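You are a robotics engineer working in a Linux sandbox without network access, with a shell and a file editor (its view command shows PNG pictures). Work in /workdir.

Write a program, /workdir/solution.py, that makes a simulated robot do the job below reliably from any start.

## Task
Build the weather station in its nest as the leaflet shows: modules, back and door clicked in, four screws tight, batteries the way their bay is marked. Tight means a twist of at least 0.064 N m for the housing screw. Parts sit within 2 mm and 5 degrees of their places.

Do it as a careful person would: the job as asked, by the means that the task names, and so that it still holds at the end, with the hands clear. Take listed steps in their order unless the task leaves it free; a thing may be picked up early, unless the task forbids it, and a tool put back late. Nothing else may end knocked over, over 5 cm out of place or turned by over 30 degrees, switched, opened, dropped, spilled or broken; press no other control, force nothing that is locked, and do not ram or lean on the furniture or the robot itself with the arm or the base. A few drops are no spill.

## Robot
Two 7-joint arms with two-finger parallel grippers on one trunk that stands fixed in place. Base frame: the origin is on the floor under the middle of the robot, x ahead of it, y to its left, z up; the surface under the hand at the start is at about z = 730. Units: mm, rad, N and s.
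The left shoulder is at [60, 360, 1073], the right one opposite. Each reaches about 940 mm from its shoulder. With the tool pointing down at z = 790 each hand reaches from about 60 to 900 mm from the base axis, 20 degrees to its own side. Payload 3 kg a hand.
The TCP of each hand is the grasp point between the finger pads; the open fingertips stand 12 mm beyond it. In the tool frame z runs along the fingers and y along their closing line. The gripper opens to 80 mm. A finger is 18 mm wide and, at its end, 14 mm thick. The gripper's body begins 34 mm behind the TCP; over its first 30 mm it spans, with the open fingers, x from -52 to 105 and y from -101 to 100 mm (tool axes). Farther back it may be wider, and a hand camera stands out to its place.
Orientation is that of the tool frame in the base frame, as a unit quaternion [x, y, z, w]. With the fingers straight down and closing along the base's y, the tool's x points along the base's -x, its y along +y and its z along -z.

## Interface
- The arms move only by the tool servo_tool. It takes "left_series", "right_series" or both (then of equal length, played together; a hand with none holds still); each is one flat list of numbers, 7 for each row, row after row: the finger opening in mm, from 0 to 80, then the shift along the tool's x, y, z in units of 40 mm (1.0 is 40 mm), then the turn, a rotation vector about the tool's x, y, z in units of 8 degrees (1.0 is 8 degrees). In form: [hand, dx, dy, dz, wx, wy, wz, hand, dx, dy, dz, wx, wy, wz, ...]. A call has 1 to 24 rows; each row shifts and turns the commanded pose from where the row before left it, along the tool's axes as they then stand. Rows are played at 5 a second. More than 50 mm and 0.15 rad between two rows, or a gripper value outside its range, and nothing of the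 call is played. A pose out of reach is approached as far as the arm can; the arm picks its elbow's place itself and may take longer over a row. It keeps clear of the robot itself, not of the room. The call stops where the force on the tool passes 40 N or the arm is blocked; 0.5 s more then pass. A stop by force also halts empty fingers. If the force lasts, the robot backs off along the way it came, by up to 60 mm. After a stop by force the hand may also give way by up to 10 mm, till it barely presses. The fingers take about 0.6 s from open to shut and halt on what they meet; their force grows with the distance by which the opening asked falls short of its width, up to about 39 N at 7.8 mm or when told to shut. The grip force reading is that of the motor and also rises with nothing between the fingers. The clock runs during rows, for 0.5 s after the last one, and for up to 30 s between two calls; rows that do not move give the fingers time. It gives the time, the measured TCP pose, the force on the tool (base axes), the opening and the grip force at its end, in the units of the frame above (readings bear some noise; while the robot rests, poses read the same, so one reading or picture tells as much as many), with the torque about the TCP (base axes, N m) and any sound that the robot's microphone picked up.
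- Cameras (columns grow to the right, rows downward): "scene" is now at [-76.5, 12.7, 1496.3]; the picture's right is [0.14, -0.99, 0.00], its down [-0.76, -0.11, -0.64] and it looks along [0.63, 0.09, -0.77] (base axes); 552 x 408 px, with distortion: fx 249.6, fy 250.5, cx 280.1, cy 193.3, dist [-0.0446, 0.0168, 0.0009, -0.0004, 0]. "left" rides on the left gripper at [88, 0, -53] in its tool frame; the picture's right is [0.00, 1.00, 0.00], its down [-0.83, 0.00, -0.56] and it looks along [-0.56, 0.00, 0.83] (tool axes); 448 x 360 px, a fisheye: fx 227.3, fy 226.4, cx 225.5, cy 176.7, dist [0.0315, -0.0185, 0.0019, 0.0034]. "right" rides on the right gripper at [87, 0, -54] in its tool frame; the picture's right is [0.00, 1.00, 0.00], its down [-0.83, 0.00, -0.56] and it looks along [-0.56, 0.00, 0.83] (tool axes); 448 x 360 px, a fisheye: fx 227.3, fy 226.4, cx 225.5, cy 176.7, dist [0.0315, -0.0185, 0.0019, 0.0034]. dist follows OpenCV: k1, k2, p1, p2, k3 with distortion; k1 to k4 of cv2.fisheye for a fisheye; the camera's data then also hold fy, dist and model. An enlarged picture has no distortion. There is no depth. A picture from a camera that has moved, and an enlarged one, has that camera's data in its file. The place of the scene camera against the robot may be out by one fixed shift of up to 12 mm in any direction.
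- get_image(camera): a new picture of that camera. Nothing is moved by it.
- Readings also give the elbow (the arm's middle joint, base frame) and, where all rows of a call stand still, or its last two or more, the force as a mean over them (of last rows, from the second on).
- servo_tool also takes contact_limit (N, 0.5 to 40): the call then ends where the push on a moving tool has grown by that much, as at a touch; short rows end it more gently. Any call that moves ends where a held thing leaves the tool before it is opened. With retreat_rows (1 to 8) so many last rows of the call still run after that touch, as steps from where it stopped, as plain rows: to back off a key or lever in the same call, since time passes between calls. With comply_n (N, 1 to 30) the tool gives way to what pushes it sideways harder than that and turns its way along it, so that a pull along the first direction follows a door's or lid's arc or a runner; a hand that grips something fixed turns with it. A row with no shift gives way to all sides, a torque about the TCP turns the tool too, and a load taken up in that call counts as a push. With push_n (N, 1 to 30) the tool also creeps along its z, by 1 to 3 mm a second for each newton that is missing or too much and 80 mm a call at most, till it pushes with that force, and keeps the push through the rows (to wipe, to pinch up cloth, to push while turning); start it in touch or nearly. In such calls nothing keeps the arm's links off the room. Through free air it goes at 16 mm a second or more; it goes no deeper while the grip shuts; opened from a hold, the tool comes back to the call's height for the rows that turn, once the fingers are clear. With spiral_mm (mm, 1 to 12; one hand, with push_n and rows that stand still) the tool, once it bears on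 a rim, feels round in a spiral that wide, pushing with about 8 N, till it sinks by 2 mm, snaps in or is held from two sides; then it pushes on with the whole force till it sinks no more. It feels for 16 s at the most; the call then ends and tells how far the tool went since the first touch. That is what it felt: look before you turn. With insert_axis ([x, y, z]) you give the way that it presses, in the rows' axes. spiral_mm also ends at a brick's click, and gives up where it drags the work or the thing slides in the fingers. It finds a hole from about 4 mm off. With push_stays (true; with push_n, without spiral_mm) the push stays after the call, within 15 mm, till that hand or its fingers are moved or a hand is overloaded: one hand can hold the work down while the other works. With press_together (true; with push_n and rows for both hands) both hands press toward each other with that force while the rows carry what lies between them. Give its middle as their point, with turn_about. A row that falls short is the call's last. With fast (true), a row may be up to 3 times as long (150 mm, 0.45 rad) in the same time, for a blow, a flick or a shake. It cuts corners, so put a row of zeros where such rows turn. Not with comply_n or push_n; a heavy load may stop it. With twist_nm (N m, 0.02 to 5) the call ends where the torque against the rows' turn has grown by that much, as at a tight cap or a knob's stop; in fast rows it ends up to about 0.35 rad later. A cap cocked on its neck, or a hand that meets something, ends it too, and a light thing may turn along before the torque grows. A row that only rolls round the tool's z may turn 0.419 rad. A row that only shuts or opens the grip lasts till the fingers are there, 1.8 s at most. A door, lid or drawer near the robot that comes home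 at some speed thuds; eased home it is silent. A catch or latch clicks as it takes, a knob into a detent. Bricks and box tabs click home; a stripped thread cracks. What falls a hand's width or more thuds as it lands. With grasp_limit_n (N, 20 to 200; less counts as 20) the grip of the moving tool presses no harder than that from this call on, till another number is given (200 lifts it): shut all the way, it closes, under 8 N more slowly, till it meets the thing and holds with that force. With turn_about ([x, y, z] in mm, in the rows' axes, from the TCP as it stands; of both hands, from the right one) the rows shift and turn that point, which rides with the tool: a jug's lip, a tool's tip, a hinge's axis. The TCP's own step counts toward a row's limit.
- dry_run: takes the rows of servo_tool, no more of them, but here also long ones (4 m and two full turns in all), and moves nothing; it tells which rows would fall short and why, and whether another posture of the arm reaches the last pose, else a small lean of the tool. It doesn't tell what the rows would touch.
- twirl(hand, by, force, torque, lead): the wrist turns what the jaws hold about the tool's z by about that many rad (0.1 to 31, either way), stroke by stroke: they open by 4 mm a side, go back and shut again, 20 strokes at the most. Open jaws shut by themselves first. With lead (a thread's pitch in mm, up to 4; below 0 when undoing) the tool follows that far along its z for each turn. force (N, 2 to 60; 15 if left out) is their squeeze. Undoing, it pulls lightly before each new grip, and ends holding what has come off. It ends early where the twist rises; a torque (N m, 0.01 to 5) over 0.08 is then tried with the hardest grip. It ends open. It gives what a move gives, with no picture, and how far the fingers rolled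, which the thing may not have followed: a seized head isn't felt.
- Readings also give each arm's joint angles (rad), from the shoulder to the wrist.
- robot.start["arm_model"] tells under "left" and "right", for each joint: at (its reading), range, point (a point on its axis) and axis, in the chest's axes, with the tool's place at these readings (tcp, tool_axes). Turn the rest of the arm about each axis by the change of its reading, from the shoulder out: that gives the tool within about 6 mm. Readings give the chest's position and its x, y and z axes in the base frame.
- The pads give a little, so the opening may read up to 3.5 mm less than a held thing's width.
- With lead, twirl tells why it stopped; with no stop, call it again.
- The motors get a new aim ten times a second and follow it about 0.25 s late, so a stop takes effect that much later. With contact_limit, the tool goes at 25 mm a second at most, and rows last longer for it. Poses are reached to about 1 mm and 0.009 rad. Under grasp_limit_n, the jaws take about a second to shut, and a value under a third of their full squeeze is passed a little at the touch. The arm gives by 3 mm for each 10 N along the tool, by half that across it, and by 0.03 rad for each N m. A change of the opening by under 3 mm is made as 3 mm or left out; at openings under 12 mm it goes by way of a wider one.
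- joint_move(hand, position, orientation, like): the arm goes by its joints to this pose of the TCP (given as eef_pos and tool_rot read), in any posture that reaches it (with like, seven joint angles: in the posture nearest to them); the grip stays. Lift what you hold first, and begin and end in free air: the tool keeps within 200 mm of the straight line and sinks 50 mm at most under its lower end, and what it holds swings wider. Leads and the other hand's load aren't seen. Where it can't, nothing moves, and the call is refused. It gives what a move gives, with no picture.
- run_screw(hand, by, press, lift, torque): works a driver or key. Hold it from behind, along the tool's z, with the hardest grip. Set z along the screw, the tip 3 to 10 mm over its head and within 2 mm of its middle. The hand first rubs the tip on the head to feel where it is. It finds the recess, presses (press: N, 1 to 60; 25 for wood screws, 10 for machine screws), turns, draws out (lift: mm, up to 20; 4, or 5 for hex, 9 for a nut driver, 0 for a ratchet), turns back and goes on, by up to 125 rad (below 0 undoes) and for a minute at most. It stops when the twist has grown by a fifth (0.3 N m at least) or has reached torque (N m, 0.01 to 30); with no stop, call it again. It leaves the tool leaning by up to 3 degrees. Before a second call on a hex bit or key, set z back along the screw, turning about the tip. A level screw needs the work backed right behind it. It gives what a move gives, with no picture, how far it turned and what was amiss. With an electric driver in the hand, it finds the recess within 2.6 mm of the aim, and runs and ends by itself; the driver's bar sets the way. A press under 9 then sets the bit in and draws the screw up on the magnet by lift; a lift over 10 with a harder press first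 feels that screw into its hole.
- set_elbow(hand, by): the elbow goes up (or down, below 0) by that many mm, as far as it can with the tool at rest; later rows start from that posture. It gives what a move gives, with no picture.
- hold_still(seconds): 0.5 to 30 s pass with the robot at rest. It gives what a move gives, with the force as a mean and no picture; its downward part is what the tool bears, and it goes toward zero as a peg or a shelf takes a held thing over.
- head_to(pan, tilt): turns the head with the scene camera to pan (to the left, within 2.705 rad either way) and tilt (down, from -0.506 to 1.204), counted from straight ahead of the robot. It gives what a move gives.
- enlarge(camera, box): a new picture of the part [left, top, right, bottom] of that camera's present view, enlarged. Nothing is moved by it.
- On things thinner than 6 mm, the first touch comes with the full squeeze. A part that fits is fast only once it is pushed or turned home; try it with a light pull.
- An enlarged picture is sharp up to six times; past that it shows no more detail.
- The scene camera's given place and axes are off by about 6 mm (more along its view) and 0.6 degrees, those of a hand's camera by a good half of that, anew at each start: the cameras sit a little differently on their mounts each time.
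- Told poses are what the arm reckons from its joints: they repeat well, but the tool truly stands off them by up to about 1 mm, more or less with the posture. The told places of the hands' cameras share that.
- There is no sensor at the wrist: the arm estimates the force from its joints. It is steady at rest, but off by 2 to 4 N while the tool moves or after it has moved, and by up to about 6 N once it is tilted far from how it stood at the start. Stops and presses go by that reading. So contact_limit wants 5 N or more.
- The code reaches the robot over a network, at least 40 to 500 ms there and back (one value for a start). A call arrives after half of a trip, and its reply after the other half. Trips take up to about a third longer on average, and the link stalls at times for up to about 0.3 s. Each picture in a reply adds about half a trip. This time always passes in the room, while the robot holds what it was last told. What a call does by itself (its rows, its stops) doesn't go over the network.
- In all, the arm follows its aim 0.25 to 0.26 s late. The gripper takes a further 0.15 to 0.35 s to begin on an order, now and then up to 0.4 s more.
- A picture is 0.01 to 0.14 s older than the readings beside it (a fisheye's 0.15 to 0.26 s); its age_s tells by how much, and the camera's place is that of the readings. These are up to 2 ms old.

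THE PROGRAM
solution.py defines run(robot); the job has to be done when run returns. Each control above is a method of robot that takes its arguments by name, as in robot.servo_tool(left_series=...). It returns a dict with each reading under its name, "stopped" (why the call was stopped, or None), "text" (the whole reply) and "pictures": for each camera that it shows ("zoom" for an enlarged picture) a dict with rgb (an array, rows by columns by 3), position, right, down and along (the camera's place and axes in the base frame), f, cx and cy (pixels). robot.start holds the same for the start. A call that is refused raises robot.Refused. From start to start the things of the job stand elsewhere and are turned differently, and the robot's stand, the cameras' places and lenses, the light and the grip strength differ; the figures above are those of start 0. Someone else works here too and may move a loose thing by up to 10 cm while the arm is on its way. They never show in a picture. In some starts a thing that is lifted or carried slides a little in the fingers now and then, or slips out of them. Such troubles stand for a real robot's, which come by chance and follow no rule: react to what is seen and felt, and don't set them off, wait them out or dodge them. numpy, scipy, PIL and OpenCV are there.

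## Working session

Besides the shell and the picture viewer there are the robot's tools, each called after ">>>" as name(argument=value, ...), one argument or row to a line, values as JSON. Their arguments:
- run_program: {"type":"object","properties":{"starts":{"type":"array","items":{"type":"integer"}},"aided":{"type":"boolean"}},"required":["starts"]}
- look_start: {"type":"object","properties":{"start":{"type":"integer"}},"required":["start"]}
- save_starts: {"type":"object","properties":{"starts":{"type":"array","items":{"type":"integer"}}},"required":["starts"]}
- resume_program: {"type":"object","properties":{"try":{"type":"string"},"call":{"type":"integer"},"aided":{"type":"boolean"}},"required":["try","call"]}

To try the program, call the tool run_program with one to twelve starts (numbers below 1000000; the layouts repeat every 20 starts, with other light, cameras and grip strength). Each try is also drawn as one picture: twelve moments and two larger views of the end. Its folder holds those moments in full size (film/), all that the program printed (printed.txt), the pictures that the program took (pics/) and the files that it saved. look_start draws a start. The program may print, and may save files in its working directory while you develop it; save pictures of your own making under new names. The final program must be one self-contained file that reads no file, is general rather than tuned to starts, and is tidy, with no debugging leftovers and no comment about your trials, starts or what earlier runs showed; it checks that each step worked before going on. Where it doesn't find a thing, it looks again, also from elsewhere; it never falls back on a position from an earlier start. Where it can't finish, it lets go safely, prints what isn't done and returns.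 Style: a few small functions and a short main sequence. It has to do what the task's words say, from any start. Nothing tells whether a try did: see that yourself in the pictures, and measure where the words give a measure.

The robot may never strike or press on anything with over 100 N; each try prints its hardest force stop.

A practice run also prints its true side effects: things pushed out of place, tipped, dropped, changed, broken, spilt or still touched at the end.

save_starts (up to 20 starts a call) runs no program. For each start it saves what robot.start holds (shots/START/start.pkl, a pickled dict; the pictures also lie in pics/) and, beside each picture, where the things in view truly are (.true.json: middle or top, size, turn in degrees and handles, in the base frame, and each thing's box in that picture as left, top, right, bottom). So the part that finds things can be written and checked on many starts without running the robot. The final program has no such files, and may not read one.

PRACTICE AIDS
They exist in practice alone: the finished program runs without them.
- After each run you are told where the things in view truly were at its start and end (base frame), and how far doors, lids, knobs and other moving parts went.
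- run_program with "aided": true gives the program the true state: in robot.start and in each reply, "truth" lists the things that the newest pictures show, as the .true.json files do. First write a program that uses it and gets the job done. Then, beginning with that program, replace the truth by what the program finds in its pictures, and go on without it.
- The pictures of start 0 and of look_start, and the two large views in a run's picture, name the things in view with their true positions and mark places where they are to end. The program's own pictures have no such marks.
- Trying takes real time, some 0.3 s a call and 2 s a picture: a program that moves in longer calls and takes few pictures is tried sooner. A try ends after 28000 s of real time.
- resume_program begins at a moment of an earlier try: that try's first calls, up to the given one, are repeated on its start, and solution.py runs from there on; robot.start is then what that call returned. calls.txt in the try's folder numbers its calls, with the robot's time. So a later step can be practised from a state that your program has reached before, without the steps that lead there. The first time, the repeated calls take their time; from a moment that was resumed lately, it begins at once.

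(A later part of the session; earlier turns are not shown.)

View /workdir/runs/074_start771/film.png

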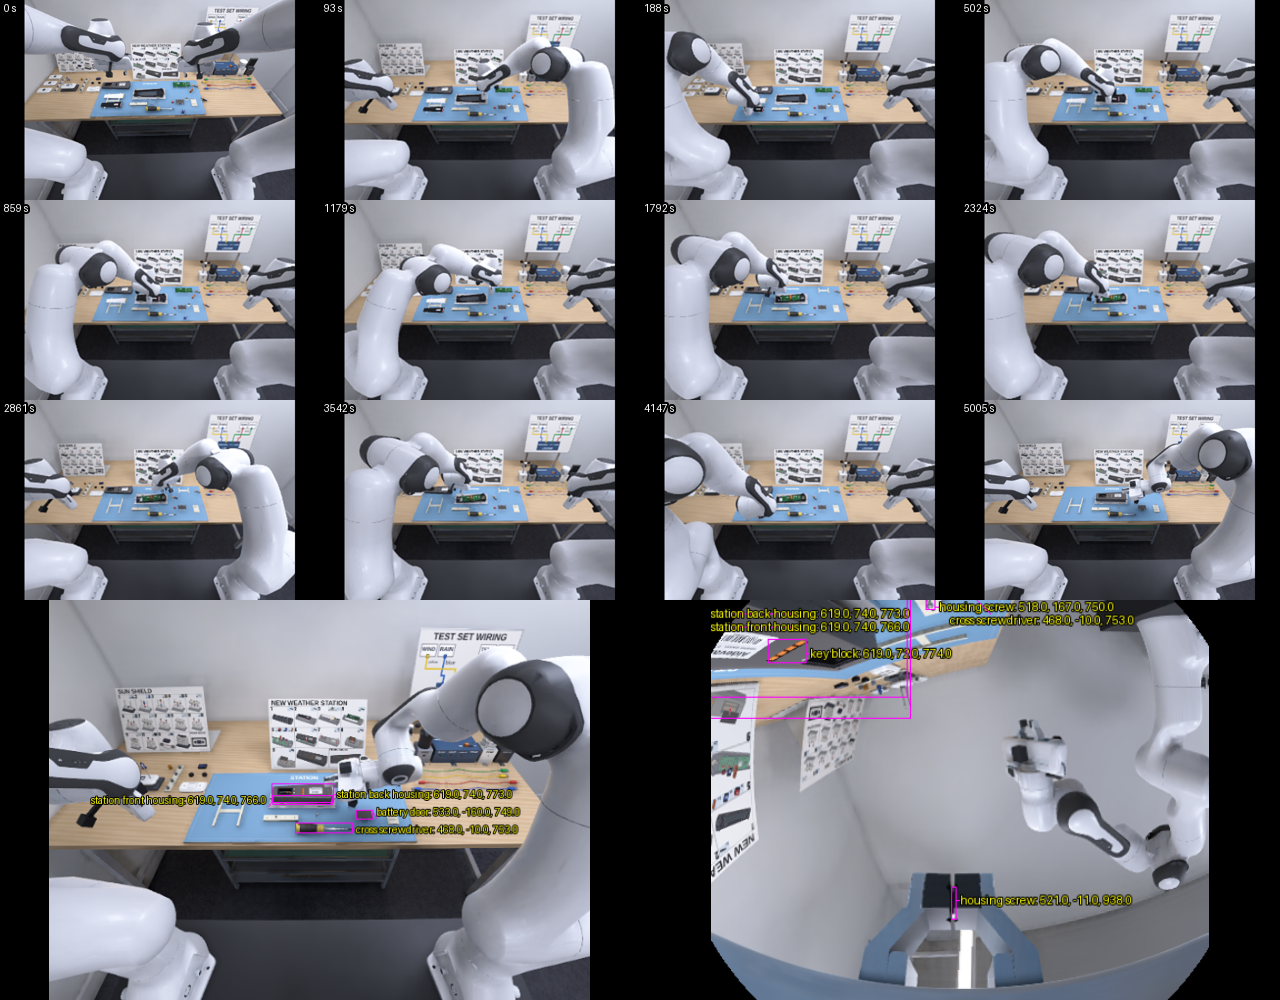

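```bash
cd /workdir && cmp solution.py runs/077_start811/solution.py && cmp solution.py runs/076_start780/solution.py && echo same; for p in "left the tool" "has slid" "no room" "force on the tool" "does not go in" "not back in its place" "is built"; do echo "$p: $(cat runs/07[67]_*/printed.txt | grep -c "$p") in $(grep -l "$p" runs/07[67]_*/printed.txt | wc -l) tries"; done; grep -nE "open\(|pickle|truth|imwrite|sleep|start [0-9]" solution.py | grep -v in_the_open; grep -n "#" solution.py; awk 'length>120' solution.py | wc -l
```

```text
same
left the tool: 20 in 8 tries
has slid: 5 in 5 tries
no room: 14 in 11 tries
force on the tool: 2 in 2 tries
does not go in: 2 in 2 tries
not back in its place: 1 in 1 tries
is built: 24 in 24 tries
22:# ------------------------------------------------- poses: 4x4, in mm and degrees
74:# ------------------------------------------------- what things look like
75:# A shape is a list of convex solids of one colour each. Its frame is the station's (y along
76:# it toward the battery bay, z up), with the origin in the middle of its underside.
176:# ------------------------------------------------- seeing
506:# ------------------------------------------------- how each part is handled
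617:# ------------------------------------------------- the robot
938:# ------------------------------------------------- finding things
1182:# ------------------------------------------------- handling things
1579:# ------------------------------------------------- the job
0
```

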